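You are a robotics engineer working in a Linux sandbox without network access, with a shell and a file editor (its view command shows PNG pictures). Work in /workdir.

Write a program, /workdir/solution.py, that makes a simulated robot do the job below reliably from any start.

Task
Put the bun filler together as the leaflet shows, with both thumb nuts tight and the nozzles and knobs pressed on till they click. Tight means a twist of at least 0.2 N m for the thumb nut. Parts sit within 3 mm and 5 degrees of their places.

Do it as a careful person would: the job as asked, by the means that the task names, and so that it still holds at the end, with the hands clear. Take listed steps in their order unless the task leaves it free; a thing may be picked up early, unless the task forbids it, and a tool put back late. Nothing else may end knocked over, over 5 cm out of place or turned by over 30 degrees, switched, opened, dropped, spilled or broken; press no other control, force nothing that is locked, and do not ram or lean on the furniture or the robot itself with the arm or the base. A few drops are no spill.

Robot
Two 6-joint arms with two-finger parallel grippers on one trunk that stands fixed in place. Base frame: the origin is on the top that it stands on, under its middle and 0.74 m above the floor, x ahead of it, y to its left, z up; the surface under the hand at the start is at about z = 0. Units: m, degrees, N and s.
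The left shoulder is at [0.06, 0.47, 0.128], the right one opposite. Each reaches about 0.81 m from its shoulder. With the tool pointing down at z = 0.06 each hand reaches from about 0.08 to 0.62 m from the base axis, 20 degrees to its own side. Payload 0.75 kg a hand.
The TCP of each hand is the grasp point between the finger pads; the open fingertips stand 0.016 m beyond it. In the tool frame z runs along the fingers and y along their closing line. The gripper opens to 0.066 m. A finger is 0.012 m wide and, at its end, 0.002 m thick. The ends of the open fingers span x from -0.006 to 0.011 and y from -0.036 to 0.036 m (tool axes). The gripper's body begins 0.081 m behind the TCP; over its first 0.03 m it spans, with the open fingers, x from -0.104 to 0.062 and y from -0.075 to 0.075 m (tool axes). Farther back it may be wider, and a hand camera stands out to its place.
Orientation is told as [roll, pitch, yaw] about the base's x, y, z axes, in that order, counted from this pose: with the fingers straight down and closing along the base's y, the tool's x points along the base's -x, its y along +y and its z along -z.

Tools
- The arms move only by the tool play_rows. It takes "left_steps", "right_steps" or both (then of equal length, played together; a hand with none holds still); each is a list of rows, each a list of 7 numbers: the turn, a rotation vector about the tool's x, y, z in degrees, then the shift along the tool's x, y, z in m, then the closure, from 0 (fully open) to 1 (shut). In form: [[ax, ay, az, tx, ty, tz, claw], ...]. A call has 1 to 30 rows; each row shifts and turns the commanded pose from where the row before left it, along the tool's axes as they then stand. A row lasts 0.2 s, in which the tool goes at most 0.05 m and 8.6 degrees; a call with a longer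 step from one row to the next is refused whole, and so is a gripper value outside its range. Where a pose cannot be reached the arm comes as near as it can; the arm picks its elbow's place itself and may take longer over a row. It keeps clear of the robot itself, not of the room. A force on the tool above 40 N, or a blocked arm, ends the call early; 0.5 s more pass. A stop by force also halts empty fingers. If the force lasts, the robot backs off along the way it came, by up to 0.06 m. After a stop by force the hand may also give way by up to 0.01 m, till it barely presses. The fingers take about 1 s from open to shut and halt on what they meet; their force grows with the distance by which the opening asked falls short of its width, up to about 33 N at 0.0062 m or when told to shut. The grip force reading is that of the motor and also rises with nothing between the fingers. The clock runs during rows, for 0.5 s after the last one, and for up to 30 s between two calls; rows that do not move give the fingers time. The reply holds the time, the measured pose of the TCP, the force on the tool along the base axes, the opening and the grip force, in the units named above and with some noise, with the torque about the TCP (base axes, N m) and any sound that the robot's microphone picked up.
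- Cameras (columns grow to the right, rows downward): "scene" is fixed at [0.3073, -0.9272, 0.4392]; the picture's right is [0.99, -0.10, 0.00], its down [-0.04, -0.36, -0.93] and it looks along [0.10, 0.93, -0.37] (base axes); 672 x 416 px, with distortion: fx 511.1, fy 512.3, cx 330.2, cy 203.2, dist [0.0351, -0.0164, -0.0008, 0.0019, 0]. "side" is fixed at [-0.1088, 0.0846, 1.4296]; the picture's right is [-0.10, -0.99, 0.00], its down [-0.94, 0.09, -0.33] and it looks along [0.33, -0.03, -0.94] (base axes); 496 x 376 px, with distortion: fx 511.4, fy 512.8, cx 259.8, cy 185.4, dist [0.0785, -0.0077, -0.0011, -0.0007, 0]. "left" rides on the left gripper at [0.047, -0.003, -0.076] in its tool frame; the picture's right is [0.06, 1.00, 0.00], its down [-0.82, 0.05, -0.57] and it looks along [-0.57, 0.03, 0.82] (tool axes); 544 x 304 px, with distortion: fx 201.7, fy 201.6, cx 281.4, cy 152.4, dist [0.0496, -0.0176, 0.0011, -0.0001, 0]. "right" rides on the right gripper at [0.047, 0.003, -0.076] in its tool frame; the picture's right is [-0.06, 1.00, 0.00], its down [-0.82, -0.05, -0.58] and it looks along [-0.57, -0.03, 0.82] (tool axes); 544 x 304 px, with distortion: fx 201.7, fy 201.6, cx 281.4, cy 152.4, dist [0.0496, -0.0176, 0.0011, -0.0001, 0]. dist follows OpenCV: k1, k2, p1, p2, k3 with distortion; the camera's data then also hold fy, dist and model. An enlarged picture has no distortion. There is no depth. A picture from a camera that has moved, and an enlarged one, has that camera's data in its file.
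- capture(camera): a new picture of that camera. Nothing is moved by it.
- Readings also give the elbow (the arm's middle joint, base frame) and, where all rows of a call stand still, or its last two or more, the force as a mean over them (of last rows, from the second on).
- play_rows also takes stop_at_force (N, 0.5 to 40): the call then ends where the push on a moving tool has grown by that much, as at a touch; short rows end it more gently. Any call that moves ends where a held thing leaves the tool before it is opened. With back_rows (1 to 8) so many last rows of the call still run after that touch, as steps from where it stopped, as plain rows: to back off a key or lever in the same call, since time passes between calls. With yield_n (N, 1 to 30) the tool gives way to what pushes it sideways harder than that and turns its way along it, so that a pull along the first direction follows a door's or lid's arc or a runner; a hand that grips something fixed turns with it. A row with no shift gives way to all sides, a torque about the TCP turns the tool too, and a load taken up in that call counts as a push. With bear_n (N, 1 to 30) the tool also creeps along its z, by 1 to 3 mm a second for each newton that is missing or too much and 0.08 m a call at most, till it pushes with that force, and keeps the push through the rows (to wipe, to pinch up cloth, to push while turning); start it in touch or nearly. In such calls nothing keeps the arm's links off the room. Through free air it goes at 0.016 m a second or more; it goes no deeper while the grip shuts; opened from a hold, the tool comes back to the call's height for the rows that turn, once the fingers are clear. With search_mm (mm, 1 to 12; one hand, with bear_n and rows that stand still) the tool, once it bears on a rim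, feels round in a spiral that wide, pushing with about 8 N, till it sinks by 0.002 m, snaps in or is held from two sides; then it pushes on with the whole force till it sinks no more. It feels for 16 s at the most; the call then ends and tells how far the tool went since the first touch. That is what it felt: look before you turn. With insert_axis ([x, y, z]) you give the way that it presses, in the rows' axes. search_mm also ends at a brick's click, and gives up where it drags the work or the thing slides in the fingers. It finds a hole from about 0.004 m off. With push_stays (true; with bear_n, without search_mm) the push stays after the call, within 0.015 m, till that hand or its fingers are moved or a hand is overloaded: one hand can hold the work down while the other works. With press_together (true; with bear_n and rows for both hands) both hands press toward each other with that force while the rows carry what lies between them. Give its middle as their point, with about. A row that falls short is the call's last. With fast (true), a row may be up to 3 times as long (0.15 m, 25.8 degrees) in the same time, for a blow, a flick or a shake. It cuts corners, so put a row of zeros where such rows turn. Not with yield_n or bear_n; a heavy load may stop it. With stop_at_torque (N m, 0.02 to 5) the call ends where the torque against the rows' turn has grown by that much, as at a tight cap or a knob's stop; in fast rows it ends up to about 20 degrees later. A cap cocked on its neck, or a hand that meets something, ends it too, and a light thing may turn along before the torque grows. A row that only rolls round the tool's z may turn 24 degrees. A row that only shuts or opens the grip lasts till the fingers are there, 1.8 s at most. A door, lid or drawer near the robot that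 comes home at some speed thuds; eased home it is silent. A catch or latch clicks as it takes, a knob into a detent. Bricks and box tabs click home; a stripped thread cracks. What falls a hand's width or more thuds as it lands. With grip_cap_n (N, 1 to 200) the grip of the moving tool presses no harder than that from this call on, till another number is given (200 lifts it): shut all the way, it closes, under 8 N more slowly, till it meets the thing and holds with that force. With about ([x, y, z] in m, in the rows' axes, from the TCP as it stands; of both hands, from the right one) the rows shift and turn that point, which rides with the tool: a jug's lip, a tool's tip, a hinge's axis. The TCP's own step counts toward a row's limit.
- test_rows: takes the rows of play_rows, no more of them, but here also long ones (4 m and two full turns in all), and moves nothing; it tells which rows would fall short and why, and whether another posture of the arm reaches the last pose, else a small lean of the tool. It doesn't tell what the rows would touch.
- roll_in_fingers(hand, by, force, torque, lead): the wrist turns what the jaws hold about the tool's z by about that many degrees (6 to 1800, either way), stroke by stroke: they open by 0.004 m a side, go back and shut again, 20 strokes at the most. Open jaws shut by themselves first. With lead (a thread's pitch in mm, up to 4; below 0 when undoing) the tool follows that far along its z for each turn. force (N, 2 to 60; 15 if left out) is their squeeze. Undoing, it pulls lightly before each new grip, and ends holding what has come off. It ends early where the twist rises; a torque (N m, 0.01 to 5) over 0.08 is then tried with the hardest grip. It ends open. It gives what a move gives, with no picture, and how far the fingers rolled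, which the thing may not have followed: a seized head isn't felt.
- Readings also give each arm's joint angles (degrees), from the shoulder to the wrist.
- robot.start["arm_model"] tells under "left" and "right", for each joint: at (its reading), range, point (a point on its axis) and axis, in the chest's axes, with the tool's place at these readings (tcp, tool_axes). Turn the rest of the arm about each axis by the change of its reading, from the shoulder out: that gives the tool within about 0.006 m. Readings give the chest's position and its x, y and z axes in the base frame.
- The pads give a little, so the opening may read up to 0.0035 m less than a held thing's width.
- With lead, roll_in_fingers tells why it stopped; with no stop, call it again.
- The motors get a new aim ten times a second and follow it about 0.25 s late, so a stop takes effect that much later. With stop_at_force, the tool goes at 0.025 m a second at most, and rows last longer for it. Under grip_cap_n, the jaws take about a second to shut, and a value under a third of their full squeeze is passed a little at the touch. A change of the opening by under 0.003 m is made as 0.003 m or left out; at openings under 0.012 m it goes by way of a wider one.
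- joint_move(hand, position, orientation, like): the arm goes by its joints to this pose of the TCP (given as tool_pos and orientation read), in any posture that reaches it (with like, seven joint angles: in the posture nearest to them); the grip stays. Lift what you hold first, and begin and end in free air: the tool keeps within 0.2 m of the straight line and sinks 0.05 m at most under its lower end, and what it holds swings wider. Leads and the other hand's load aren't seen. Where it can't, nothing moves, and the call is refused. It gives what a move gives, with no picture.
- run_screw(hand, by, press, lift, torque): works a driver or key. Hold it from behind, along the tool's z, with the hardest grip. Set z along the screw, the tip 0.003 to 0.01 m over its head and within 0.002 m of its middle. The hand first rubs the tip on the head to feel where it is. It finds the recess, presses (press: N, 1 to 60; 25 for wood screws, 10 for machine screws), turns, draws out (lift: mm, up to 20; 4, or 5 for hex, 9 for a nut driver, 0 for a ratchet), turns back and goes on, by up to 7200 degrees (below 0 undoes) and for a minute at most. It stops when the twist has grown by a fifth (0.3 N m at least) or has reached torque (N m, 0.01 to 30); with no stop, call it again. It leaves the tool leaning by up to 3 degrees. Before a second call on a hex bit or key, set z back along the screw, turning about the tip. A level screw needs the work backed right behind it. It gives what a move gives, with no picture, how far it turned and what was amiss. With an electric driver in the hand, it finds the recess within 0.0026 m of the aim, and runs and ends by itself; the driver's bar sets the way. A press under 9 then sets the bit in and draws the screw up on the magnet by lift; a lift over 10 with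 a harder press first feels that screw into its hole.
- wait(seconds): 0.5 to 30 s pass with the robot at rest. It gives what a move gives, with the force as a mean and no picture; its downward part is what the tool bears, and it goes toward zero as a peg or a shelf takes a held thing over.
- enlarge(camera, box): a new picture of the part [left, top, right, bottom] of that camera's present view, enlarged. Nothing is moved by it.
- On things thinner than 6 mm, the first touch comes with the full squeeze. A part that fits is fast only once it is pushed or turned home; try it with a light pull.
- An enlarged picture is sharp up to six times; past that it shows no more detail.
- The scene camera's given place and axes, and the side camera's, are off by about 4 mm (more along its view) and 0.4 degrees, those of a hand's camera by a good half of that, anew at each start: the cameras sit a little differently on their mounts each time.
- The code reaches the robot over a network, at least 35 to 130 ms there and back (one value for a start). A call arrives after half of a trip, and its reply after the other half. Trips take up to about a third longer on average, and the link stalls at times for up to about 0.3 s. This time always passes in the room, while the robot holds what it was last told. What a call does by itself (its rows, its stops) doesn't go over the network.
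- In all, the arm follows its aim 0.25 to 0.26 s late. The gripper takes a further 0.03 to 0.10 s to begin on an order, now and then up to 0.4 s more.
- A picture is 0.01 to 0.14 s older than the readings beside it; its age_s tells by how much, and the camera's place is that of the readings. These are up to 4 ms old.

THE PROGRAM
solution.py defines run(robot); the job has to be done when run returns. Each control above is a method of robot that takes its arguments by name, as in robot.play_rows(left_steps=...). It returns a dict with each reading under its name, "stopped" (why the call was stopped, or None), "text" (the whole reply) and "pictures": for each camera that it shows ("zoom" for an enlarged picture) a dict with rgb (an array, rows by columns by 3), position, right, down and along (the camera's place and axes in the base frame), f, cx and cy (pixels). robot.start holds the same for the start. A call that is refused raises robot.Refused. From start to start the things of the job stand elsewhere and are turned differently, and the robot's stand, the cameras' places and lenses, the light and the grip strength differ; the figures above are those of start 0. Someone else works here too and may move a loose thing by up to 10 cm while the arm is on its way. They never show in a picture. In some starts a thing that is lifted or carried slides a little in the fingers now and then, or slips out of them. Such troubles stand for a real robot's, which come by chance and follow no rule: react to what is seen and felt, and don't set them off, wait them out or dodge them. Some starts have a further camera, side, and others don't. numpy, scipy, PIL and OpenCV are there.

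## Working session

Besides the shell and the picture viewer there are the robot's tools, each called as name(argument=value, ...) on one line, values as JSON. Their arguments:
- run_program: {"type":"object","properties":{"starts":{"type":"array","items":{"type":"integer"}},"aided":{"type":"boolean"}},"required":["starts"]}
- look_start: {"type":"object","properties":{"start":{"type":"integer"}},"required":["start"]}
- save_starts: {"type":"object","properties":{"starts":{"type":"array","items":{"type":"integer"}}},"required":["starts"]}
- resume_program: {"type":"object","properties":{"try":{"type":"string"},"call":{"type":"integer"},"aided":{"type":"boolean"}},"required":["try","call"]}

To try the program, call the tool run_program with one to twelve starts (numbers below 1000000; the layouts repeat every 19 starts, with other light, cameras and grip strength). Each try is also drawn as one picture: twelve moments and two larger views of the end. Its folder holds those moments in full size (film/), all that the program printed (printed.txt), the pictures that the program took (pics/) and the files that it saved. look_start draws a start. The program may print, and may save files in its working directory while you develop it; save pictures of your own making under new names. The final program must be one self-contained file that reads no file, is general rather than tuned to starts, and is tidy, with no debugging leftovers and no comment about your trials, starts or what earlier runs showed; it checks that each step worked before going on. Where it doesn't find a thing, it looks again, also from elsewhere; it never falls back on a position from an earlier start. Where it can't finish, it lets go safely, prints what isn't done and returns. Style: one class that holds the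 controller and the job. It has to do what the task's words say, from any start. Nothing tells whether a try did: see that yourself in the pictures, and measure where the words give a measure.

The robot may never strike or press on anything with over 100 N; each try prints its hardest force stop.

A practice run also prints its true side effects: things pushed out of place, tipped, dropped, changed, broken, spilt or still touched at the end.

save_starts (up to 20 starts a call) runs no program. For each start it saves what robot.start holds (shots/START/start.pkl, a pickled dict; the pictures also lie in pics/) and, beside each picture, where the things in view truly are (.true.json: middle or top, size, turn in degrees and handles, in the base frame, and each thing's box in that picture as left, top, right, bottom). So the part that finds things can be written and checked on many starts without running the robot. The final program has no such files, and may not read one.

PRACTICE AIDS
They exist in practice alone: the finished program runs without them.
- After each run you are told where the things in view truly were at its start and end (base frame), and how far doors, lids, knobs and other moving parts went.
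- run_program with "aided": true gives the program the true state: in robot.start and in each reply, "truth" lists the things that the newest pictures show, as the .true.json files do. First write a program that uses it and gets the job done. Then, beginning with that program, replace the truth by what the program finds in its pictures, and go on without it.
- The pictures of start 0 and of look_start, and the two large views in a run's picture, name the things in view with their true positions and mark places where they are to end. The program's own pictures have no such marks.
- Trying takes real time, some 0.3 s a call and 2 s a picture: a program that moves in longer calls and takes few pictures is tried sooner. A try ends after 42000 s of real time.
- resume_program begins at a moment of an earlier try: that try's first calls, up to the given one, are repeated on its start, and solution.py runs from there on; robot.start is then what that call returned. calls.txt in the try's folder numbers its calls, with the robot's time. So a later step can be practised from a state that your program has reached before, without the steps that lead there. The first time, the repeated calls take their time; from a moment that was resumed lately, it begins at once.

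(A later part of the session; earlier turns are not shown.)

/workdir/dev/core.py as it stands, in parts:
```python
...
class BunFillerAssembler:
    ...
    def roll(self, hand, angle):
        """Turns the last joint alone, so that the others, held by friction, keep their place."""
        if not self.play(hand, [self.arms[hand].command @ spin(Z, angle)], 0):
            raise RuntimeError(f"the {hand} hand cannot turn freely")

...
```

View /workdir/runs/067_start962/film.png

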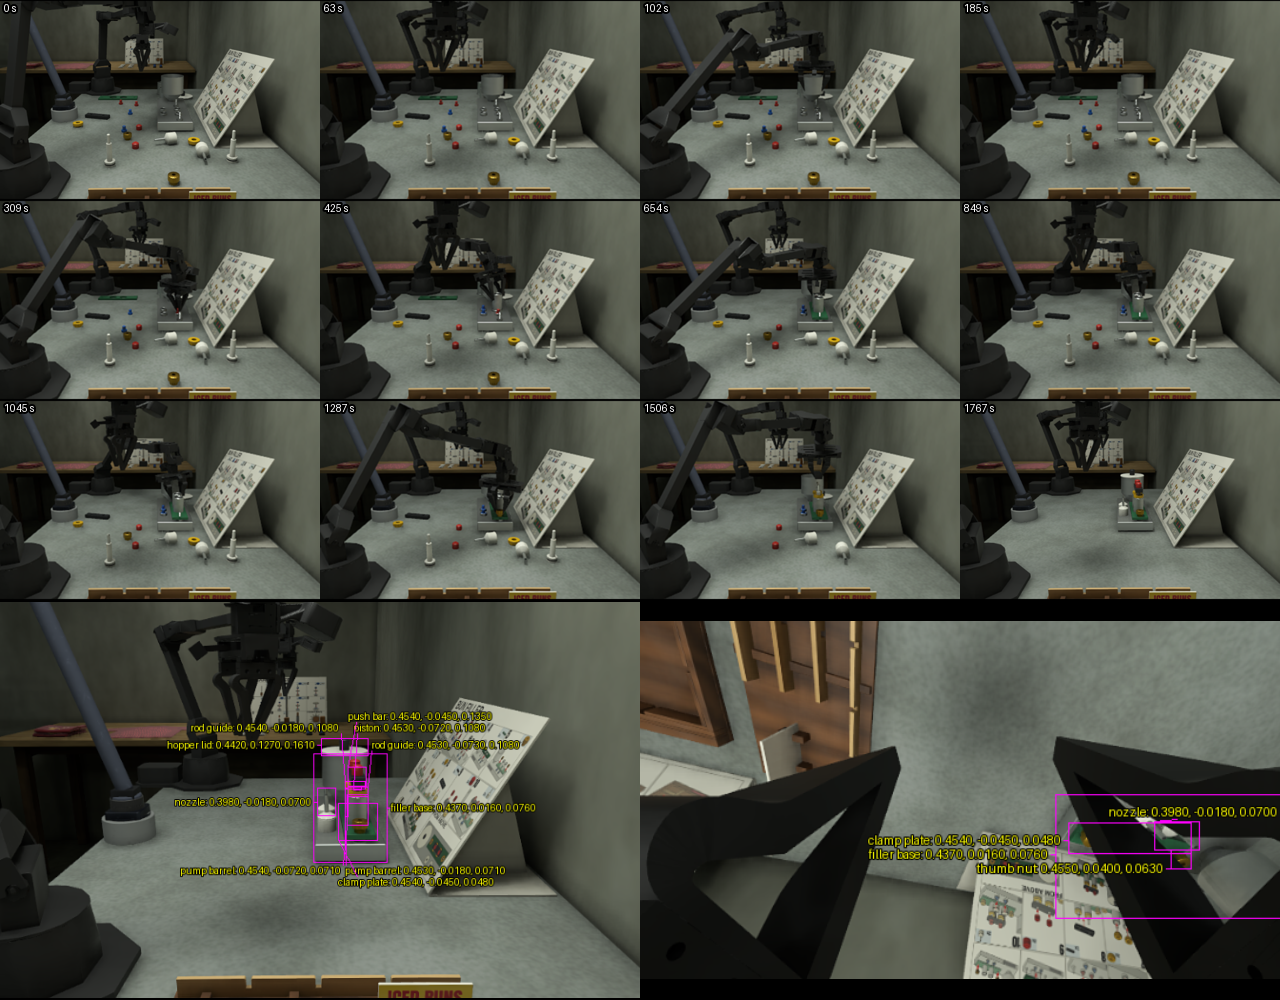

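View /workdir/runs/067_start955/film.png

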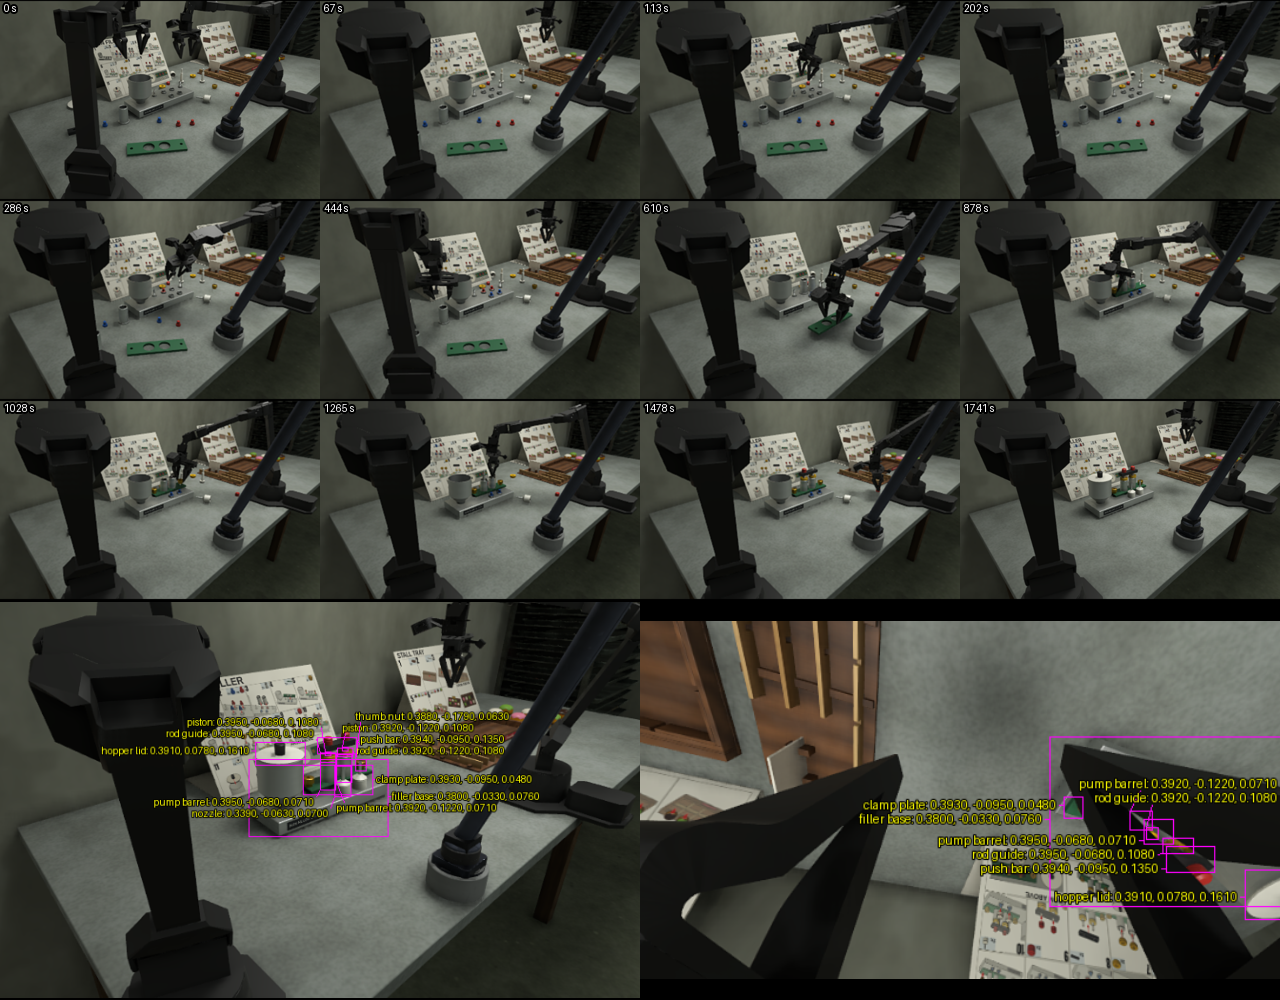

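run_program(starts=[958,959,960,961,964,968,950,953,956,967], aided=false)

```text
start 958: the program ran to its end; ended at 1632 s after 1144 calls; force stops 0; side effects: none; picture: runs/068_start958/film.png
truly, at the start (base frame, m): filler base middle [0.379, -0.04, 0.076], turned -89.0 degrees; inlet valve middle [0.492, 0.069, 0.011], turned -17.0 degrees; outlet valve middle [0.201, -0.121, 0.011], turned 171.0 degrees; pump barrel middle [0.512, 0.365, 0.035], turned -136.0 degrees; piston middle [0.483, -0.286, 0.044], turned 58.0 degrees; rod guide middle [0.251, -0.056, 0.008], turned -27.0 degrees; inlet valve middle [0.322, 0.217, 0.011], turned 60.0 degrees; outlet valve middle [0.254, 0.054, 0.011], turned 158.0 degrees; pump barrel middle [0.367, 0.378, 0.035], turned 77.0 degrees; piston middle [0.62, -0.378, 0.044], turned -43.0 degrees; rod guide middle [0.12, -0.156, 0.008], turned -126.0 degrees; clamp plate middle [0.192, 0.289, 0.005], turned 67.0 degrees; push bar middle [0.442, 0.217, 0.007], turned 128.0 degrees; hopper lid middle [0.606, 0.205, 0.018], turned -113.0 degrees; thumb nut middle [0.297, -0.459, 0.011], turned 20.0 degrees; nozzle middle [0.401, -0.272, 0.018], turned -41.0 degrees
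truly, at the end (base frame, m): filler base middle [0.379, -0.04, 0.076], turned -89.0 degrees; outlet valve middle [0.341, -0.074, 0.047], turned 142.0 degrees; pump barrel middle [0.397, -0.128, 0.071], turned 149.0 degrees; piston middle [0.397, -0.074, 0.108], turned 74.0 degrees; rod guide middle [0.397, -0.128, 0.108], turned -41.0 degrees; inlet valve middle [0.397, -0.073, 0.047], turned -29.0 degrees; outlet valve middle [0.341, -0.128, 0.047], turned 144.0 degrees; pump barrel middle [0.397, -0.074, 0.071], turned -13.0 degrees; piston middle [0.397, -0.128, 0.108], turned -11.0 degrees; rod guide middle [0.396, -0.074, 0.108], turned -136.0 degrees; clamp plate middle [0.396, -0.101, 0.048], turned 91.0 degrees; push bar middle [0.396, -0.102, 0.135], turned 91.0 degrees; hopper lid middle [0.383, 0.071, 0.161], turned -127.0 degrees; thumb nut middle [0.398, -0.185, 0.063], turned 70.0 degrees; nozzle middle [0.34, -0.074, 0.07], turned -150.0 degrees; thumb nut middle [0.396, -0.015, 0.063], turned -88.0 degrees
The bun filler is put together.

start 959: the program ran to its end; ended at 1680 s after 1221 calls; force stops 0; side effects: none; picture: runs/068_start959/film.png
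truly, at the start (base frame, m): filler base middle [0.394, 0.083, 0.076], turned -89.0 degrees; inlet valve middle [0.236, 0.073, 0.011], turned -97.0 degrees; outlet valve middle [0.293, -0.221, 0.011], turned 155.0 degrees; pump barrel middle [0.286, 0.32, 0.035], turned 15.0 degrees; piston middle [0.243, -0.022, 0.044], turned 33.0 degrees; rod guide middle [0.494, -0.162, 0.008], turned -110.0 degrees; inlet valve middle [0.506, 0.233, 0.011], turned -97.0 degrees; outlet valve middle [0.285, 0.054, 0.011], turned -119.0 degrees; pump barrel middle [0.341, 0.411, 0.035], turned 154.0 degrees; piston middle [0.219, -0.329, 0.044], turned -70.0 degrees; rod guide middle [0.259, -0.115, 0.008], turned -126.0 degrees; clamp plate middle [0.137, 0.224, 0.005], turned 44.0 degrees; push bar middle [0.415, 0.371, 0.007], turned -86.0 degrees; hopper lid middle [0.578, 0.336, 0.018], turned -72.0 degrees; thumb nut middle [0.188, -0.253, 0.011], turned -76.0 degrees; nozzle middle [0.447, -0.275, 0.018], turned -109.0 degrees
truly, at the end (base frame, m): filler base middle [0.394, 0.083, 0.076], turned -89.0 degrees; inlet valve middle [0.412, 0.05, 0.047], turned -80.0 degrees; outlet valve middle [0.358, -0.004, 0.047], turned 171.0 degrees; pump barrel middle [0.412, -0.004, 0.071], turned -29.0 degrees; piston middle [0.411, 0.051, 0.108], turned 62.0 degrees; rod guide middle [0.411, -0.004, 0.108], turned -93.0 degrees; inlet valve middle [0.413, -0.004, 0.048], turned -51.0 degrees; outlet valve middle [0.357, 0.05, 0.047], turned -117.0 degrees; pump barrel middle [0.411, 0.051, 0.071], turned 124.0 degrees; piston middle [0.412, -0.004, 0.108], turned -114.0 degrees; rod guide middle [0.411, 0.051, 0.108], turned -92.0 degrees; clamp plate middle [0.412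, 0.023, 0.048], turned 91.0 degrees; push bar middle [0.41, 0.023, 0.135], turned -89.0 degrees; hopper lid middle [0.398, 0.195, 0.161], turned -116.0 degrees; thumb nut middle [0.411, 0.108, 0.063], turned 82.0 degrees; nozzle middle [0.356, 0.05, 0.07], turned -11.0 degrees
The bun filler is put together.

start 960: the program ran to its end; ended at 1847 s after 1351 calls; force stops 0; side effects: none; picture: runs/068_start960/film.png
truly, at the start (base frame, m): filler base middle [0.411, 0.035, 0.076], turned -91.0 degrees; inlet valve middle [0.398, 0.427, 0.011], turned -73.0 degrees; outlet valve middle [0.241, -0.051, 0.011], turned -150.0 degrees; pump barrel middle [0.354, 0.274, 0.035], turned -34.0 degrees; piston middle [0.254, -0.163, 0.044], turned -89.0 degrees; rod guide middle [0.364, -0.236, 0.008], turned -61.0 degrees; inlet valve middle [0.276, -0.219, 0.011], turned 147.0 degrees; outlet valve middle [0.221, 0.214, 0.011], turned 153.0 degrees; pump barrel middle [0.501, 0.299, 0.035], turned -175.0 degrees; piston middle [0.207, -0.242, 0.044], turned 44.0 degrees; rod guide middle [0.29, 0.043, 0.008], turned -83.0 degrees; clamp plate middle [0.245, 0.368, 0.005], turned 71.0 degrees; push bar middle [0.442, 0.318, 0.007], turned -91.0 degrees; hopper lid middle [0.633, 0.384, 0.018], turned 144.0 degrees; thumb nut middle [0.282, 0.188, 0.011], turned 45.0 degrees; nozzle middle [0.591, -0.212, 0.018], turned 21.0 degrees
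truly, at the end (base frame, m): filler base middle [0.411, 0.035, 0.076], turned -91.0 degrees; inlet valve middle [0.427, 0.002, 0.047], turned -119.0 degrees; pump barrel middle [0.427, 0.002, 0.071], turned -50.0 degrees; piston middle [0.427, 0.002, 0.108], turned -104.0 degrees; rod guide middle [0.426, -0.052, 0.108], turned -47.0 degrees; inlet valve middle [0.426, -0.052, 0.047], turned 146.0 degrees; outlet valve middle [0.372, 0.003, 0.047], turned 152.0 degrees; pump barrel middle [0.426, -0.052, 0.071], turned -16.0 degrees; piston middle [0.426, -0.052, 0.108], turned 30.0 degrees; rod guide middle [0.426, 0.002, 0.108], turned -65.0 degrees; clamp plate middle [0.427, -0.024, 0.048], turned 89.0 degrees; push bar middle [0.426, -0.025, 0.135], turned -90.0 degrees; hopper lid middle [0.419, 0.146, 0.161], turned 113.0 degrees; thumb nut middle [0.425, -0.11, 0.063], turned 2.0 degrees; nozzle middle [0.37, -0.051, 0.07], turned 17.0 degrees; thumb nut middle [0.429, 0.06, 0.063], turned -25.0 degrees
Setback: the barrel is not between the fingers
Setback: the barrel is not between the fingers
The bun filler is put together.

start 961: the program ran to its end; ended at 1677 s after 1220 calls; force stops 0; side effects: none; picture: runs/068_start961/film.png
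truly, at the start (base frame, m): filler base middle [0.348, 0.02, 0.076], turned -90.0 degrees; inlet valve middle [0.192, 0.071, 0.011], turned 22.0 degrees; outlet valve middle [0.11, 0.016, 0.011], turned 6.0 degrees; pump barrel middle [0.308, 0.264, 0.035], turned -34.0 degrees; piston middle [0.392, -0.257, 0.044], turned -138.0 degrees; rod guide middle [0.419, -0.362, 0.008], turned 1.0 degrees; inlet valve middle [0.24, -0.031, 0.011], turned -48.0 degrees; outlet valve middle [0.451, -0.151, 0.011], turned 55.0 degrees; pump barrel middle [0.403, 0.383, 0.035], turned 115.0 degrees; piston middle [0.149, -0.307, 0.044], turned 67.0 degrees; rod guide middle [0.148, -0.153, 0.008], turned -108.0 degrees; clamp plate middle [0.227, 0.271, 0.005], turned -93.0 degrees; push bar middle [0.122, 0.152, 0.007], turned 84.0 degrees; hopper lid middle [0.532, 0.273, 0.018], turned -11.0 degrees; thumb nut middle [0.26, -0.222, 0.011], turned 135.0 degrees; nozzle middle [0.456, 0.07, 0.018], turned -87.0 degrees
truly, at the end (base frame, m): filler base middle [0.347, 0.02, 0.076], turned -90.0 degrees; inlet valve middle [0.365, -0.067, 0.047], turned 7.0 degrees; outlet valve middle [0.309, -0.066, 0.047], turned 22.0 degrees; pump barrel middle [0.364, -0.067, 0.071], turned -61.0 degrees; piston middle [0.364, -0.013, 0.108], turned -109.0 degrees; rod guide middle [0.364, -0.067, 0.108], turned 44.0 degrees; inlet valve middle [0.365, -0.013, 0.047], turned -48.0 degrees; outlet valve middle [0.309, -0.013, 0.047], turned 55.0 degrees; pump barrel middle [0.364, -0.013, 0.071], turned 74.0 degrees; piston middle [0.365, -0.067, 0.108], turned 68.0 degrees; rod guide middle [0.364, -0.013, 0.108], turned -124.0 degrees; clamp plate middle [0.364, -0.041, 0.048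], turned -90.0 degrees; push bar middle [0.364, -0.04, 0.135], turned 90.0 degrees; hopper lid middle [0.353, 0.132, 0.161], turned -40.0 degrees; thumb nut middle [0.365, 0.045, 0.063], turned 169.0 degrees; nozzle middle [0.308, -0.067, 0.07], turned 47.0 degrees
The bun filler is put together.

start 964: the program ran to its end; ended at 1703 s after 1189 calls; force stops 0; side effects: none; picture: runs/068_start964/film.png
truly, at the start (base frame, m): filler base middle [0.391, 0.032, 0.076], turned -88.0 degrees; inlet valve middle [0.495, -0.058, 0.011], turned 11.0 degrees; outlet valve middle [0.195, 0.184, 0.011], turned -111.0 degrees; pump barrel middle [0.574, 0.329, 0.035], turned -143.0 degrees; piston middle [0.396, -0.201, 0.044], turned -105.0 degrees; rod guide middle [0.293, -0.181, 0.008], turned -178.0 degrees; inlet valve middle [0.446, 0.238, 0.011], turned -130.0 degrees; outlet valve middle [0.247, -0.033, 0.011], turned -155.0 degrees; pump barrel middle [0.096, 0.046, 0.035], turned 45.0 degrees; piston middle [0.35, -0.284, 0.044], turned -118.0 degrees; rod guide middle [0.163, -0.319, 0.008], turned -149.0 degrees; clamp plate middle [0.267, 0.255, 0.005], turned -93.0 degrees; push bar middle [0.434, 0.396, 0.007], turned -151.0 degrees; hopper lid middle [0.53, 0.225, 0.018], turned -90.0 degrees; thumb nut middle [0.257, -0.095, 0.011], turned 131.0 degrees; nozzle middle [0.375, -0.425, 0.018], turned 107.0 degrees
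truly, at the end (base frame, m): filler base middle [0.39, 0.032, 0.076], turned -88.0 degrees; inlet valve middle [0.409, 0.0, 0.047], turned 43.0 degrees; outlet valve middle [0.355, -0.056, 0.048], turned -109.0 degrees; pump barrel middle [0.409, -0.001, 0.071], turned 174.0 degrees; piston middle [0.411, -0.054, 0.108], turned -102.0 degrees; rod guide middle [0.408, -0.001, 0.108], turned -160.0 degrees; inlet valve middle [0.412, -0.054, 0.047], turned 117.0 degrees; outlet valve middle [0.354, -0.002, 0.047], turned -152.0 degrees; pump barrel middle [0.411, -0.054, 0.071], turned -58.0 degrees; piston middle [0.408, -0.001, 0.108], turned -100.0 degrees; rod guide middle [0.411, -0.054, 0.108], turned 138.0 degrees; clamp plate middle [0.41, -0.028, 0.048], turned -87.0 degrees; push bar middle [0.409, -0.027, 0.135], turned 95.0 degrees; hopper lid middle [0.39, 0.144, 0.161], turned -117.0 degrees; thumb nut middle [0.407, 0.058, 0.063], turned -54.0 degrees; nozzle middle [0.353, -0.002, 0.07], turned -83.0 degrees
The bun filler is put together.

start 968: the program ran to its end; ended at 1620 s after 1120 calls; force stops 0; side effects: none; picture: runs/068_start968/film.png
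truly, at the start (base frame, m): filler base middle [0.392, -0.021, 0.076], turned -89.0 degrees; inlet valve middle [0.101, -0.012, 0.011], turned 78.0 degrees; outlet valve middle [0.292, 0.041, 0.011], turned 119.0 degrees; pump barrel middle [0.248, -0.02, 0.035], turned -179.0 degrees; piston middle [0.186, -0.328, 0.044], turned -178.0 degrees; rod guide middle [0.132, -0.291, 0.008], turned -9.0 degrees; inlet valve middle [0.145, -0.062, 0.011], turned -94.0 degrees; outlet valve middle [0.289, 0.156, 0.011], turned 4.0 degrees; pump barrel middle [0.342, 0.307, 0.035], turned -101.0 degrees; piston middle [0.427, -0.258, 0.044], turned -48.0 degrees; rod guide middle [0.205, -0.251, 0.008], turned 23.0 degrees; clamp plate middle [0.141, 0.117, 0.005], turned -17.0 degrees; push bar middle [0.461, 0.235, 0.007], turned 17.0 degrees; hopper lid middle [0.634, 0.25, 0.018], turned -87.0 degrees; thumb nut middle [0.282, -0.135, 0.011], turned -162.0 degrees; nozzle middle [0.529, -0.398, 0.018], turned -73.0 degrees
truly, at the end (base frame, m): filler base middle [0.392, -0.021, 0.076], turned -89.0 degrees; inlet valve middle [0.41, -0.107, 0.047], turned 157.0 degrees; outlet valve middle [0.354, -0.055, 0.047], turned 103.0 degrees; pump barrel middle [0.409, -0.055, 0.071], turned 151.0 degrees; piston middle [0.41, -0.108, 0.108], turned -132.0 degrees; rod guide middle [0.41, -0.108, 0.108], turned -39.0 degrees; inlet valve middle [0.41, -0.054, 0.047], turned -154.0 degrees; outlet valve middle [0.354, -0.109, 0.047], turned -87.0 degrees; pump barrel middle [0.41, -0.108, 0.071], turned -135.0 degrees; piston middle [0.409, -0.055, 0.108], turned -33.0 degrees; rod guide middle [0.409, -0.055, 0.108], turned 21.0 degrees; clamp plate middle [0.409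, -0.082, 0.048], turned -89.0 degrees; push bar middle [0.409, -0.082, 0.135], turned -88.0 degrees; hopper lid middle [0.396, 0.09, 0.161], turned -121.0 degrees; thumb nut middle [0.411, -0.166, 0.063], turned -155.0 degrees; nozzle middle [0.354, -0.109, 0.07], turned -37.0 degrees
Setback: the push bar is not home
The bun filler is put together.

start 950: the program ran to its end; ended at 1611 s after 1263 calls; force stops 0; side effects: none; picture: runs/068_start950/film.png
truly, at the start (base frame, m): filler base middle [0.404, 0.005, 0.076], turned -90.0 degrees; inlet valve middle [0.282, 0.111, 0.011], turned -2.0 degrees; outlet valve middle [0.475, -0.188, 0.011], turned 172.0 degrees; pump barrel middle [0.193, 0.233, 0.035], turned -137.0 degrees; piston middle [0.638, -0.284, 0.044], turned 81.0 degrees; rod guide middle [0.469, -0.263, 0.008], turned 119.0 degrees; inlet valve middle [0.323, -0.285, 0.011], turned 68.0 degrees; outlet valve middle [0.444, -0.332, 0.011], turned -169.0 degrees; pump barrel middle [0.245, 0.395, 0.035], turned -36.0 degrees; piston middle [0.156, -0.262, 0.044], turned -156.0 degrees; rod guide middle [0.513, -0.074, 0.008], turned -97.0 degrees; clamp plate middle [0.17, 0.075, 0.005], turned 67.0 degrees; push bar middle [0.381, 0.266, 0.007], turned -153.0 degrees; hopper lid middle [0.585, 0.338, 0.018], turned 109.0 degrees; thumb nut middle [0.34, -0.228, 0.011], turned 26.0 degrees; nozzle middle [0.169, -0.168, 0.018], turned 114.0 degrees
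truly, at the end (base frame, m): filler base middle [0.404, 0.005, 0.076], turned -90.0 degrees; inlet valve middle [0.422, -0.083, 0.047], turned -16.0 degrees; outlet valve middle [0.366, -0.082, 0.047], turned 127.0 degrees; pump barrel middle [0.421, -0.029, 0.071], turned -120.0 degrees; piston middle [0.421, -0.083, 0.108], turned 80.0 degrees; rod guide middle [0.42, -0.03, 0.108], turned 164.0 degrees; inlet valve middle [0.422, -0.029, 0.047], turned 83.0 degrees; outlet valve middle [0.365, -0.029, 0.047], turned -124.0 degrees; pump barrel middle [0.421, -0.083, 0.071], turned -79.0 degrees; piston middle [0.421, -0.029, 0.108], turned -170.0 degrees; rod guide middle [0.421, -0.083, 0.108], turned -84.0 degrees; clamp plate middle [0.421, -0.056, 0.048], turned 91.0 degrees; push bar middle [0.421, -0.057, 0.135], turned 91.0 degrees; hopper lid middle [0.408, 0.116, 0.161], turned 79.0 degrees; thumb nut middle [0.421, 0.03, 0.063], turned 80.0 degrees; nozzle middle [0.365, -0.083, 0.07], turned -144.0 degrees
Setback: the push bar is not where it was
The bun filler is put together.

start 953: the program ran to its end; ended at 1755 s after 1222 calls; force stops 0; side effects: none; picture: runs/068_start953/film.png
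truly, at the start (base frame, m): filler base middle [0.397, -0.03, 0.076], turned -90.0 degrees; inlet valve middle [0.223, -0.129, 0.011], turned -15.0 degrees; outlet valve middle [0.502, -0.176, 0.011], turned -11.0 degrees; pump barrel middle [0.399, 0.182, 0.035], turned 104.0 degrees; piston middle [0.507, -0.045, 0.044], turned -97.0 degrees; rod guide middle [0.23, -0.391, 0.008], turned -113.0 degrees; inlet valve middle [0.251, -0.2, 0.011], turned -144.0 degrees; outlet valve middle [0.24, 0.138, 0.011], turned 126.0 degrees; pump barrel middle [0.339, 0.258, 0.035], turned 80.0 degrees; piston middle [0.487, -0.255, 0.044], turned 12.0 degrees; rod guide middle [0.404, -0.245, 0.008], turned -90.0 degrees; clamp plate middle [0.129, 0.265, 0.005], turned 46.0 degrees; push bar middle [0.437, 0.275, 0.007], turned -148.0 degrees; hopper lid middle [0.606, 0.331, 0.018], turned 118.0 degrees; thumb nut middle [0.281, -0.08, 0.011], turned -3.0 degrees; nozzle middle [0.169, -0.205, 0.018], turned 171.0 degrees
truly, at the end (base frame, m): filler base middle [0.397, -0.03, 0.076], turned -90.0 degrees; inlet valve middle [0.415, -0.063, 0.047], turned -30.0 degrees; pump barrel middle [0.414, -0.117, 0.071], turned 74.0 degrees; piston middle [0.414, -0.117, 0.108], turned -99.0 degrees; rod guide middle [0.414, -0.118, 0.108], turned -98.0 degrees; inlet valve middle [0.416, -0.117, 0.047], turned -160.0 degrees; outlet valve middle [0.359, -0.117, 0.047], turned 82.0 degrees; pump barrel middle [0.416, -0.063, 0.071], turned 0.0 degrees; piston middle [0.416, -0.064, 0.108], turned 32.0 degrees; rod guide middle [0.416, -0.064, 0.108], turned -49.0 degrees; clamp plate middle [0.415, -0.089, 0.048], turned 89.0 degrees; push bar middle [0.415, -0.09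, 0.135], turned 89.0 degrees; hopper lid middle [0.402, 0.082, 0.161], turned 88.0 degrees; thumb nut middle [0.415, -0.005, 0.063], turned 10.0 degrees; nozzle middle [0.357, -0.117, 0.071], turned 52.0 degrees; thumb nut middle [0.415, -0.175, 0.063], turned 51.0 degrees
Setback: the push bar is not between the fingers
Setback: the nozzle is not where it was
The bun filler is put together.

start 956: the program ran to its end; ended at 1806 s after 1300 calls; force stops 0; side effects: none; picture: runs/068_start956/film.png
truly, at the start (base frame, m): filler base middle [0.408, 0.063, 0.076], turned -88.0 degrees; inlet valve middle [0.308, 0.159, 0.011], turned -166.0 degrees; outlet valve middle [0.25, 0.097, 0.011], turned -103.0 degrees; pump barrel middle [0.691, 0.32, 0.035], turned 154.0 degrees; piston middle [0.457, -0.249, 0.044], turned 101.0 degrees; rod guide middle [0.3, -0.029, 0.008], turned -100.0 degrees; inlet valve middle [0.234, 0.179, 0.011], turned -164.0 degrees; outlet valve middle [0.504, 0.077, 0.011], turned 103.0 degrees; pump barrel middle [0.421, 0.28, 0.035], turned -68.0 degrees; piston middle [0.105, -0.104, 0.044], turned -47.0 degrees; rod guide middle [0.4, -0.232, 0.008], turned 102.0 degrees; clamp plate middle [0.27, 0.414, 0.005], turned 67.0 degrees; push bar middle [0.528, 0.296, 0.007], turned -172.0 degrees; hopper lid middle [0.477, 0.406, 0.018], turned -153.0 degrees; thumb nut middle [0.254, -0.143, 0.011], turned -67.0 degrees; nozzle middle [0.584, -0.258, 0.018], turned 155.0 degrees
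truly, at the end (base frame, m): filler base middle [0.408, 0.064, 0.076], turned -88.0 degrees; inlet valve middle [0.429, -0.023, 0.049], turned 179.0 degrees; outlet valve middle [0.371, 0.029, 0.047], turned -101.0 degrees; pump barrel middle [0.428, -0.022, 0.071], turned 98.0 degrees; piston middle [0.426, 0.032, 0.108], turned 174.0 degrees; rod guide middle [0.426, 0.032, 0.108], turned -84.0 degrees; inlet valve middle [0.427, 0.031, 0.047], turned -146.0 degrees; outlet valve middle [0.372, -0.024, 0.047], turned 120.0 degrees; pump barrel middle [0.426, 0.032, 0.071], turned -51.0 degrees; piston middle [0.428, -0.022, 0.108], turned -92.0 degrees; rod guide middle [0.428, -0.023, 0.108], turned 120.0 degrees; clamp plate middle [0.427, 0.005, 0.048], turned -87.0 degrees; push bar middle [0.426, 0.005, 0.135], turned 92.0 degrees; hopper lid middle [0.41, 0.177, 0.161], turned 179.0 degrees; thumb nut middle [0.431, -0.081, 0.063], turned -73.0 degrees; nozzle middle [0.372, -0.025, 0.07], turned 16.0 degrees
The bun filler is put together.

start 967: the program ran to its end; ended at 1625 s after 1147 calls; force stops 0; side effects: none; picture: runs/068_start967/film.png
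truly, at the start (base frame, m): filler base middle [0.394, -0.03, 0.076], turned -90.0 degrees; inlet valve middle [0.144, 0.148, 0.011], turned 28.0 degrees; outlet valve middle [0.287, -0.019, 0.011], turned -36.0 degrees; pump barrel middle [0.504, 0.067, 0.035], turned 177.0 degrees; piston middle [0.174, -0.031, 0.044], turned 47.0 degrees; rod guide middle [0.299, -0.419, 0.008], turned -32.0 degrees; inlet valve middle [0.495, 0.148, 0.011], turned 19.0 degrees; outlet valve middle [0.1, 0.168, 0.011], turned -107.0 degrees; pump barrel middle [0.376, 0.239, 0.035], turned -120.0 degrees; piston middle [0.223, -0.354, 0.044], turned 41.0 degrees; rod guide middle [0.117, -0.231, 0.008], turned 138.0 degrees; clamp plate middle [0.294, 0.293, 0.005], turned 87.0 degrees; push bar middle [0.259, 0.098, 0.007], turned 121.0 degrees; hopper lid middle [0.566, 0.298, 0.018], turned 5.0 degrees; thumb nut middle [0.124, -0.107, 0.011], turned -177.0 degrees; nozzle middle [0.299, -0.281, 0.018], turned -3.0 degrees
truly, at the end (base frame, m): filler base middle [0.394, -0.03, 0.076], turned -90.0 degrees; inlet valve middle [0.411, -0.064, 0.047], turned -3.0 degrees; outlet valve middle [0.355, -0.063, 0.047], turned -81.0 degrees; pump barrel middle [0.411, -0.118, 0.071], turned -154.0 degrees; piston middle [0.411, -0.064, 0.108], turned 14.0 degrees; rod guide middle [0.41, -0.119, 0.108], turned -2.0 degrees; inlet valve middle [0.411, -0.117, 0.047], turned 15.0 degrees; outlet valve middle [0.355, -0.117, 0.047], turned -148.0 degrees; pump barrel middle [0.411, -0.064, 0.071], turned 164.0 degrees; piston middle [0.41, -0.118, 0.108], turned 55.0 degrees; rod guide middle [0.41, -0.064, 0.108], turned 122.0 degrees; clamp plate middle [0.411, -0.092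, 0.048], turned 90.0 degrees; push bar middle [0.41, -0.091, 0.135], turned 89.0 degrees; hopper lid middle [0.4, 0.082, 0.161], turned -30.0 degrees; thumb nut middle [0.411, -0.176, 0.063], turned 156.0 degrees; nozzle middle [0.355, -0.063, 0.07], turned -151.0 degrees
Setback: the outlet valve is not where it was
The bun filler is put together.
```

```bash
cd /workdir && ls runs/068_start958/film && ls runs/068_start958/pics | wc -l && ls runs/068_start958/pics | tail -8 && head -5 runs/068_start958/calls.txt | cut -c1-300 && grep -c . runs/068_start958/calls.txt && grep -n -i "click\|thud\|crack" runs/068_start958/calls.txt | cut -c1-200 | head; awk '{print $2,$3,$4}' runs/068_start958/calls.txt | cut -c1-60 | tail -5
```

```text
00_0s.png
01_57s.png
02_117s.png
03_177s.png
04_268s.png
05_384s.png
06_586s.png
07_801s.png
08_986s.png
09_1151s.png
10_1420s.png
11_1632s.png
520
990_zoom.json
990_zoom.png
992_zoom.json
992_zoom.png
996_zoom.json
996_zoom.png
999_zoom.json
999_zoom.png
1 0.8 s play_rows
2 0.9 s enlarge
3 1.0 s enlarge
4 1.9 s play_rows
5 2.0 s enlarge
1144
1626.1 s enlarge
1628.0 s play_rows
1628.8 s play_rows
1631.4 s play_rows
1632.4 s play_rows
```

```bash
cd /workdir && grep -n "def " solution.py | sed -n 1,400p | awk -F'def ' '{print $1 $2}' | cut -c1-110 | tail -110
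```

```text
686:on_filler(kind, T):
690:guesses(view, kind, spots, bodies):
708:variants(guess):
715:table_doubt(kind, T, millimetres):
722:at_rest(kind, T):
736:    __init__(self, robot):
752:    read_pose(self, hand):
756:    likely_command(self, hand):
761:    joints(self, hand):
764:    tool(self, hand):
767:    opening(self, hand):
770:    wrist_torque(self, hand):
773:    held_pose(self, hand):
776:    tip(self, hand):
781:    miss(self, hand, target):
787:    play(self, hand, commands, rest=1):
812:    follow(self, hand, postures, push=0, rest=1):
831:    drive(self, hand, path, speed=1.0, free=True):
851:    back_off(self, hand, origin):
859:    learn(self, hand, target):
869:    line(hand, start, end):
875:    glide(self, hand, target, speed=0.4, free=True):
878:    settle(self, hand, target, within, tries=5):
889:    roll(self, hand, angle):
894:    set_opening(self, hand, opening, rest=1):
900:    pose_of(self, thing):
903:    bodies(self, without=()):
911:    gaps(self, cloud, without=(), far=0.04):
924:    outside(self, points):
930:    clearance(self, hand, q, points, without=()):
943:    misgiving(self, hand, q):
948:    carried_points(self, hand):
953:    raised(self, hand, T, height):
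962:    above(self, hand, T, height):
965:    travel(self, hand, goal):
972:    move_clear(self, hand, goal):
979:    clear_way(self, hand, goal):
1006:    home(hand):
1012:    enlarge(self, camera, box):
1015:    look(self, camera, focus=None, wide=True):
1030:    camera(self, camera):
1035:    viewpoints(self, hand, point, distance, tilts=(-20, 0, 15, 30), margin=0.035):
1046:    measure_mount(self, hand):
1056:    find_standing(self, views, shapes, stance, corners, turns):
1067:        support(T):
1074:    measure_leaflet(self, view):
1081:    calibrate(self):
1088:        unpack(x, hand):
1093:        misfit(hand, q, seen):
1131:    calibration_posture(self, hand, number, visited):
1143:    get_bearings(self):
1171:    lacks(self, kind):
1175:    missing(self):
1178:    lose(self, thing, where, reason):
1183:    resting_spots(self, step):
1190:    overlooked(self, hand, q, points):
1201:    search(self, looks=18):
1230:    spot(self, view):
1249:    may_stand(self, view, kind, T):
1255:    identify(self, camera, rivals):
1269:    examine(view, kind, T, millimetres, bodies):
1281:    site(kind, place, heights=(0, 0.025), care=1.0, askew=False, landing=False):
1304:    best_grasp(self, thing, site, hold):
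1322:    easiest_move(self, thing, site, leans=None):
1333:    rolling_grasp(self, nut, seat):
1360:    free_places(self, thing, stance, count=14):
1377:    seat_site(self, step):
1381:    resting_site(self, thing, askew=False):
1384:    plan(self, thing, step):
1397:    cheapest_way(self, thing, sites):
1423:    locate(self, hand, thing, millimetres):
1432:    measure_hold(self, hand, view=None):
1444:    seated(self):
1447:    measure_filler(self, hand, view, near):
1466:    measure_seat(self, hand, step, view):
1481:    line_up(self, hand, step):
1494:    view_seat(self, hand, thing, seat):
1502:        merit(q):
1515:    placement(self, hand, thing, step):
1539:    check_hold(self, hand):
1546:    reach_for(self, hand, thing, tool, opening):
1558:    pick_up(self, move):
1573:    withdraw(self, hand):
1582:    holding_at(self, hand, place):
1590:    height(self, hand, place):
1593:    release(self, hand, place):
1602:    planned_hold(move):
1605:    put_down(self, move, place=None):
1612:    set_aside(self, hand):
1627:    press(self, hand, home, force, floor=-4 * MM):
1641:    stir(self, hand, target, radius):
1648:    sink(self, hand, seat, bottom, force):
1666:    insert(self, hand, step):
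1691:    grip_is_sound(self, hand, step):
1699:    press_top(self, thing, step, force):
1716:    tighten(self, nut, step):
1754:    make_room(self):
1766:    fetch(self, step):
1789:    left_at_seat(self, step):
1803:    secure(self, thing, step, proven=False):
1823:    carry_out(self, step):
1832:    fitted(self, step):
1837:    open_steps(self):
1840:    review(self):
1850:    advance(self):
1859:    let_go(self):
1869:    persist(self, action, *arguments):
1883:    work(self):
1893:    park(self):
1899:run(robot):
```

```bash
cd /workdir && sed -n 1620,1900p solution.py
```

```text
            if np.isfinite(cost):
                return self.put_down(move)
        move.put = move.take
        self.put_down(move, thing.pose)

    # ------------------------------------------------------------ fitting parts

    def press(self, hand, home, force, floor=-4 * MM):
        """Pushes the tool toward home, harder while nothing gives, and eases off at that force, a click or the floor.

        A close fit jams under a side load, so the aim is moved against the way that the tool strays.
        """
        aim, push, height = np.zeros(2), 6, self.miss(hand, home)[Z]
        while push < force + 3 and height > floor and not self.clicked:
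            if not self.follow(hand, [joints_for(hand, shift(*aim, max(height - MM, 0)) @ home)], min(push, force)):
                break
            miss = self.miss(hand, home)
            aim = np.clip(aim - miss[:2], -8 * MM, 8 * MM)
            push, height = push + 3 * (miss[Z] > height - 1.5 * MM), miss[Z]
        self.follow(hand, [joints_for(hand, lift(max(self.miss(hand, home)[Z] - MM, 0)) @ home)] * 2, push=0.5)

    def stir(self, hand, target, radius):
        """Rubs the held part round a small circle while it bears lightly on what stops it."""
        angle = np.arange(1, 13) * np.pi / 3
        radii = radius * np.minimum(np.arange(12)[::-1] / 3, 1)
        circle = shift(radii * np.cos(angle), radii * np.sin(angle), 0) @ target
        self.follow(hand, joints_for(hand, circle), push=1)

    def sink(self, hand, seat, bottom, force):
        """Lowers the held part to a height over its seat.  False if something holds it up."""
        home, floor = self.holding_at(hand, seat), bottom + 2.5 * MM
        for _ in range(30):
            if self.clicked or self.height(hand, seat) < floor:
                return True
            goal = max(self.height(hand, seat) - 0.01, bottom - 2 * MM)
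            self.glide(hand, lift(goal) @ home, 0.25, free=False)
            stuck = self.height(hand, seat)
            if stuck > max(goal + 3 * MM, floor):
                self.stir(hand, lift(max(stuck - 5 * MM, bottom - 2 * MM)) @ home, 1.5 * MM)
                freed = max(stuck - 2.5 * MM, floor)
                if self.height(hand, seat) > freed:
                    self.press(hand, home, force, floor)
                if self.height(hand, seat) > freed and not self.clicked:
                    return False
        return False

    def insert(self, hand, step):
        """Works the held part down onto its seat, or to the start of its thread; gives the seat."""
        kind = step.kind
        bottom = {"set": 0, "click": CATCH_HEIGHT, "screw": THREAD_LENGTH}[step.finish]
        self.travel(hand, lift(step.over + 0.022) @ self.holding_at(hand, self.base @ step.seat))
        seat = self.line_up(hand, step)
        if step.over > step.gate:
            self.settle(hand, lift(step.over + 6 * MM) @ self.holding_at(hand, seat), (1.8, 3), 3)
        for attempt in range(12):
            dx, dy, turn = self.random.normal(size=3) * min(attempt // 2, 3) * 0.4
            aim = seat @ shift(dx * MM, dy * MM, 0) @ spin(Z, 0 if kind.turned else turn * DEG)
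            if self.height(hand, seat) > step.gate:
                self.settle(hand, lift(step.gate + 4 * MM) @ self.holding_at(hand, aim), (1.2, 2.5))
            if not self.sink(hand, aim, bottom, 6 if kind.top is None or bottom else 21 if attempt else 15):
                stuck = self.height(hand, seat)
                clear = step.gate + 0.012 if stuck > step.gate - 5 * MM else stuck + 5 * MM
                self.glide(hand, lift(clear) @ self.holding_at(hand, seat), free=False)
                seat = self.line_up(hand, step)
                continue
            if step.finish != "screw":
                force = 27 if step.finish == "click" else 6 if kind.top is None else 15
                self.press(hand, self.holding_at(hand, aim), force)
            return seat
        raise RuntimeError(f"the {kind.name} does not go in")

    def grip_is_sound(self, hand, step):
        """Whether the held part sits in the fingers nearly as it was taken, and the arm still gets it to its seat."""
        arm, kind = self.arms[hand], step.kind
        planned, actual = self.planned_hold(arm.move) @ lift(kind.grip), arm.hold @ lift(kind.grip)
        tools = lift(np.array([0, step.over + 0.022])) @ self.holding_at(hand, self.base @ step.seat)
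        return (length((planned - actual)[:3, 3]) < 0.012 and planned[:3, Z] @ actual[:3, Z] > np.cos(20 * DEG)
                and joint_room(joints_for(hand, tools)).min() > -5 * DEG)

    def press_top(self, thing, step, force):
        """Presses on a released part with the fingertips."""
        kind, site = thing.kind, self.seat_site(step)
        move = self.easiest_move(thing, site, np.argsort(kind.holds[:, Z, Z])[:17])
        if not np.isfinite(move.cost):
            raise RuntimeError(f"the {kind.name} cannot be reached from above")
        hand, (opening, height) = move.hand, kind.top
        touch = inverse(site.place) @ lift(height + 4 * MM - kind.grip) @ move.take
        proud = thing.pose[Z, 3] - site.place[Z, 3]
        self.set_opening(hand, opening)
        self.travel(hand, self.above(hand, site.place @ touch, kind.height - height + proud + 0.025))
        seat = self.measure_seat(hand, step, self.look(hand, moved(thing.pose, kind.frame * 1.5)))
        self.settle(hand, lift(kind.height - height + proud + 7 * MM) @ seat @ touch, (1.3, 2.5), 4)
        self.glide(hand, seat @ touch, 0.25, free=False)
        self.press(hand, seat @ touch, force)
        self.glide(hand, lift(kind.height - height + 0.03) @ seat @ touch)

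    def tighten(self, nut, step):
        """Runs a nut down its stud, stroke by stroke.  True once it has twice withstood a firm twist.

        Only the short strokes near the thread's end count: in a long one a finger may meet the hopper, and the
        pads would ride off a tight nut.  They slip on it with a twist that rises and falls along its ribs, so the
        strokes end at different angles.  None ends by a torque stop, after which the wrist would swing back.
        """
        seat = self.base @ step.seat
        hand, home, swing = self.rolling_grasp(nut, seat)
        height = np.clip(nut.pose[Z, 3] - seat[Z, 3], 0, THREAD_LENGTH + MM)
        nut.pose = at_rest(nut.kind, lift(height) @ seat)
        home = self.reach_for(hand, nut, home @ shift(-1.5 * MM, 0, 0), NUT_OPENING)
        home = lift(height + seat[Z, 3] - nut.pose[Z, 3]) @ home
        left, ahead, firm = height, 0, 0
        while firm < 2 and left > -4 * MM:
            short = left < LAST_TURNS
            back = min(swing, 25 * DEG) if short else swing
            self.roll(hand, -ahead - back)
            start, ahead = home @ spin(Z, -back), back * self.random.uniform(-0.2, 0.75) if short else back
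            if length(self.miss(hand, start) * (1, 1, 0.7)) > 3 * MM:
                self.settle(hand, start, (1.5, 2.5), 4)
            self.set_opening(hand, 0)
            if abs(self.opening(hand) - nut.kind.width) > 5 * MM:
                raise RuntimeError("the fingers miss the thumb nut")
            if left > max(height - 0.3 * MM, 0.7 * THREAD_LENGTH):
                self.follow(hand, [self.joints(hand)], push=2)
            self.roll(hand, back + ahead)
            loaded = self.wrist_torque(hand)
            self.set_opening(hand, NUT_OPENING)
            left -= THREAD_PITCH * (back + ahead) / (2 * np.pi)
            if self.wrist_torque(hand) - loaded > TIGHT:
                firm, left = firm + short, min(left, LAST_TURNS)
        self.roll(hand, -ahead)
        self.glide(hand, self.above(hand, self.tool(hand), 0.035))
        return firm == 2

    # ------------------------------------------------------------ the job

    def make_room(self):
        """Moves those parts to a free place that the growing filler would hem in before their turn."""
        for thing in list(self.things):
            site, present = self.resting_site(thing, askew=True), self.things
            turn = max(number for number, step in enumerate(STEPS) if step.kind is thing.kind)
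            move = self.easiest_move(thing, site)
            self.things = present + [Record(kind=step.kind, pose=step.seat, state="seated") for step in STEPS[:turn]]
            later, self.things = self.easiest_move(thing, site), present
            if later.cost > max(move.cost + 2, 8):
                self.pick_up(move)
                self.set_aside(move.hand)

    def fetch(self, step):
        """Gets a part for the step into a hand that can take it to its seat."""
        if self.lacks(step.kind):
            self.search()
        if self.lacks(step.kind):
            self.seat_empty = False
            raise RuntimeError(f"one {step.kind.name} is not to be seen")
        for _ in range(4):
            loose = [thing for thing in self.things if thing.kind is step.kind and thing.state == "loose"]
            in_the_way = [thing for thing in loose if on_filler(thing.kind, thing.pose)]
            moves = [move for thing in in_the_way or loose for move in [self.plan(thing, step)] if move]
            if not moves:
                self.lose(loose[0], loose[0].pose, "cannot be reached where it was seen")
            move = min(moves, key=lambda option: option.cost)
            self.pick_up(move)
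            if not move.direct:
                self.put_down(move)
            elif self.grip_is_sound(move.hand, step):
                return
            else:
                self.set_aside(move.hand)
        raise RuntimeError(f"the {step.kind.name} cannot be brought into a good grip")

    def left_at_seat(self, step):
        """A part that is on its stud or has clicked, or one that was lost over the seat and so may stand there."""
        seat = self.base @ step.seat
        for thing in self.things:
            if thing.state == "loose" and thing.kind is step.kind and (step.finish == "screw" or self.clicked):
                if length((thing.pose - seat)[:3, 3]) < THREAD_LENGTH + 3 * MM:
                    return thing
        lost_here = self.lacks(step.kind) and self.last_seen is not None and length(self.last_seen - seat[:2, 3]) < 0.03
        if self.seat_empty or not lost_here:
            return None
        self.last_seen = None
        self.things.append(Record(kind=step.kind, pose=seat, state="loose"))
        return self.things[-1]

    def secure(self, thing, step, proven=False):
        """Makes sure that a released part is home: by sight, and by its click or its twist unless already proven."""
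        for force in (24, 27, 30, None):
            error = self.placement(self.hand, thing, step)
            thing.pose = at_rest(thing.kind, self.base @ step.seat @ error)
            miss = middle_of(thing.kind, error) - middle_of(thing.kind, np.eye(4))
            upright, slack = error[Z, Z] > np.cos(4.2 * DEG), 2 * MM * self.clicked
            home = upright and length(miss[:2]) < 2.5 * MM + slack and miss[Z] < 2.2 * MM + slack
            viewpoint = self.hand, self.joints(self.hand)
            if home and (proven or step.finish == "set" or step.finish == "click" and self.clicked):
                thing.state, thing.pose, thing.hand = "seated", step.seat, self.hand
                return
            if force and step.finish == "screw" and miss[Z] < THREAD_LENGTH + 3 * MM:
                proven = self.tighten(thing, step)
            elif force and thing.kind.top is not None and miss[Z] < step.gate and (upright or force < 25):
                self.press_top(thing, step, force)
            else:
                raise RuntimeError(f"the {thing.kind.name} is not home")
            self.mishaps.append(viewpoint)

    def carry_out(self, step):
        thing = self.left_at_seat(step)
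        if thing is None:
            self.fetch(step)
            thing, self.clicked, self.seat_empty = self.arms[self.hand].held, False, False
            self.release(self.hand, self.insert(self.hand, step))
        self.secure(thing, step)
        self.seat_empty = True

    def fitted(self, step):
        """The part that is seated for that step, or None."""
        return next((thing for thing in self.seated()
                     if thing.kind is step.kind and np.array_equal(thing.pose, step.seat)), None)

    def open_steps(self):
        return [step for step in STEPS if not self.fitted(step)]

    def review(self):
        """Makes sure again of the seated parts that have nothing on top of them."""
        clicked, tops = self.clicked, []
        for step in filter(self.fitted, STEPS[::-1]):
            if all(length((step.seat - top)[:2, 3]) > 0.03 for top in tops):
                self.hand, self.clicked = self.fitted(step).hand, False
                self.secure(self.fitted(step), step, proven=True)
            tops.append(step.seat)
        self.clicked, self.jolted = clicked, False

    def advance(self):
        """Carries out the first open step, once all that a setback has put in doubt is settled."""
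        if not self.oriented:
            self.get_bearings()
        if self.jolted:
            self.review()
        for step in self.open_steps()[:1]:
            self.carry_out(step)

    def let_go(self):
        """Gets both hands empty and up."""
        for hand, arm in self.arms.items():
            if not arm.held:
                self.set_opening(hand, min(self.opening(hand) + 0.008, FULL_OPENING))
            if arm.held or self.tool(hand)[Z, 3] < 0.18:
                self.withdraw(hand)
            if arm.held:
                self.set_aside(hand)

    def persist(self, action, *arguments):
        """Tries an action until it works, putting things right after each setback."""
        self.mishaps = []
        for attempt in range(ATTEMPTS):
            try:
                if attempt:
                    self.let_go()
                action(*arguments)
                return True
            except (RuntimeError, ValueError, self.robot.Refused) as setback:
                print("Setback:", setback)
                self.mishaps += [(self.hand, self.joints(self.hand))] if self.hand else []
        return False

    def work(self):
        if self.persist(self.get_bearings) and self.persist(self.search):
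            self.persist(self.make_room)
            for _ in range(2 * len(STEPS)):
                if not (self.open_steps() or self.jolted) or not self.persist(self.advance):
                    break
        self.persist(self.park)
        left = [step.kind.name for step in self.open_steps()]
        print("Not fitted: " + ", ".join(left) if left else "The bun filler is put together.")

    def park(self):
        self.let_go()
        for hand in HANDS:
            self.move_clear(hand, self.home(hand))


def run(robot):
    BunFillerAssembler(robot).work()
```

```bash
cd /workdir && cat > /tmp/endcrop.py <<'E'
import sys,glob,json,re
import numpy as np, cv2
runs=sys.argv[2:]
tiles=[]
for r in runs:
    f=sorted(glob.glob(f'runs/{r}/film/*.png'))[-1]
    im=cv2.imread(f)
    # centre on the green plate
    hsv=cv2.cvtColor(im,cv2.COLOR_BGR2HSV)
    red=((hsv[...,0]<5)|(hsv[...,0]>175))&(hsv[...,1]>150)&(hsv[...,2]>70)
    g=(hsv[...,0]>55)&(hsv[...,0]<85)&(hsv[...,1]>110)&(hsv[...,2]>35)
    score=cv2.blur(g.astype(np.float32),(31,31))*cv2.blur(np.roll(red,40,0).astype(np.float32),(61,61))
    y,x=np.unravel_index(score.argmax(),score.shape)
    x=np.clip(x,70,im.shape[1]-70); y=np.clip(y-20,70,im.shape[0]-70)
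    t=cv2.resize(im[y-70:y+70,x-70:x+70],None,fx=3,fy=3,interpolation=cv2.INTER_CUBIC)
    t=(255*(t/255.)**0.75).astype(np.uint8)
    cv2.putText(t,r,(4,18),0,0.6,(0,255,255),2)
    tiles.append(t)
while len(tiles)%4: tiles.append(tiles[0]*0)
cv2.imwrite(sys.argv[1],np.vstack([np.hstack(tiles[i:i+4]) for i in range(0,len(tiles),4)]))
E
python /tmp/endcrop.py /tmp/ends.png 067_start962 067_start955 $(cd runs; ls -d 068_*)
```

```text
(no output)
```

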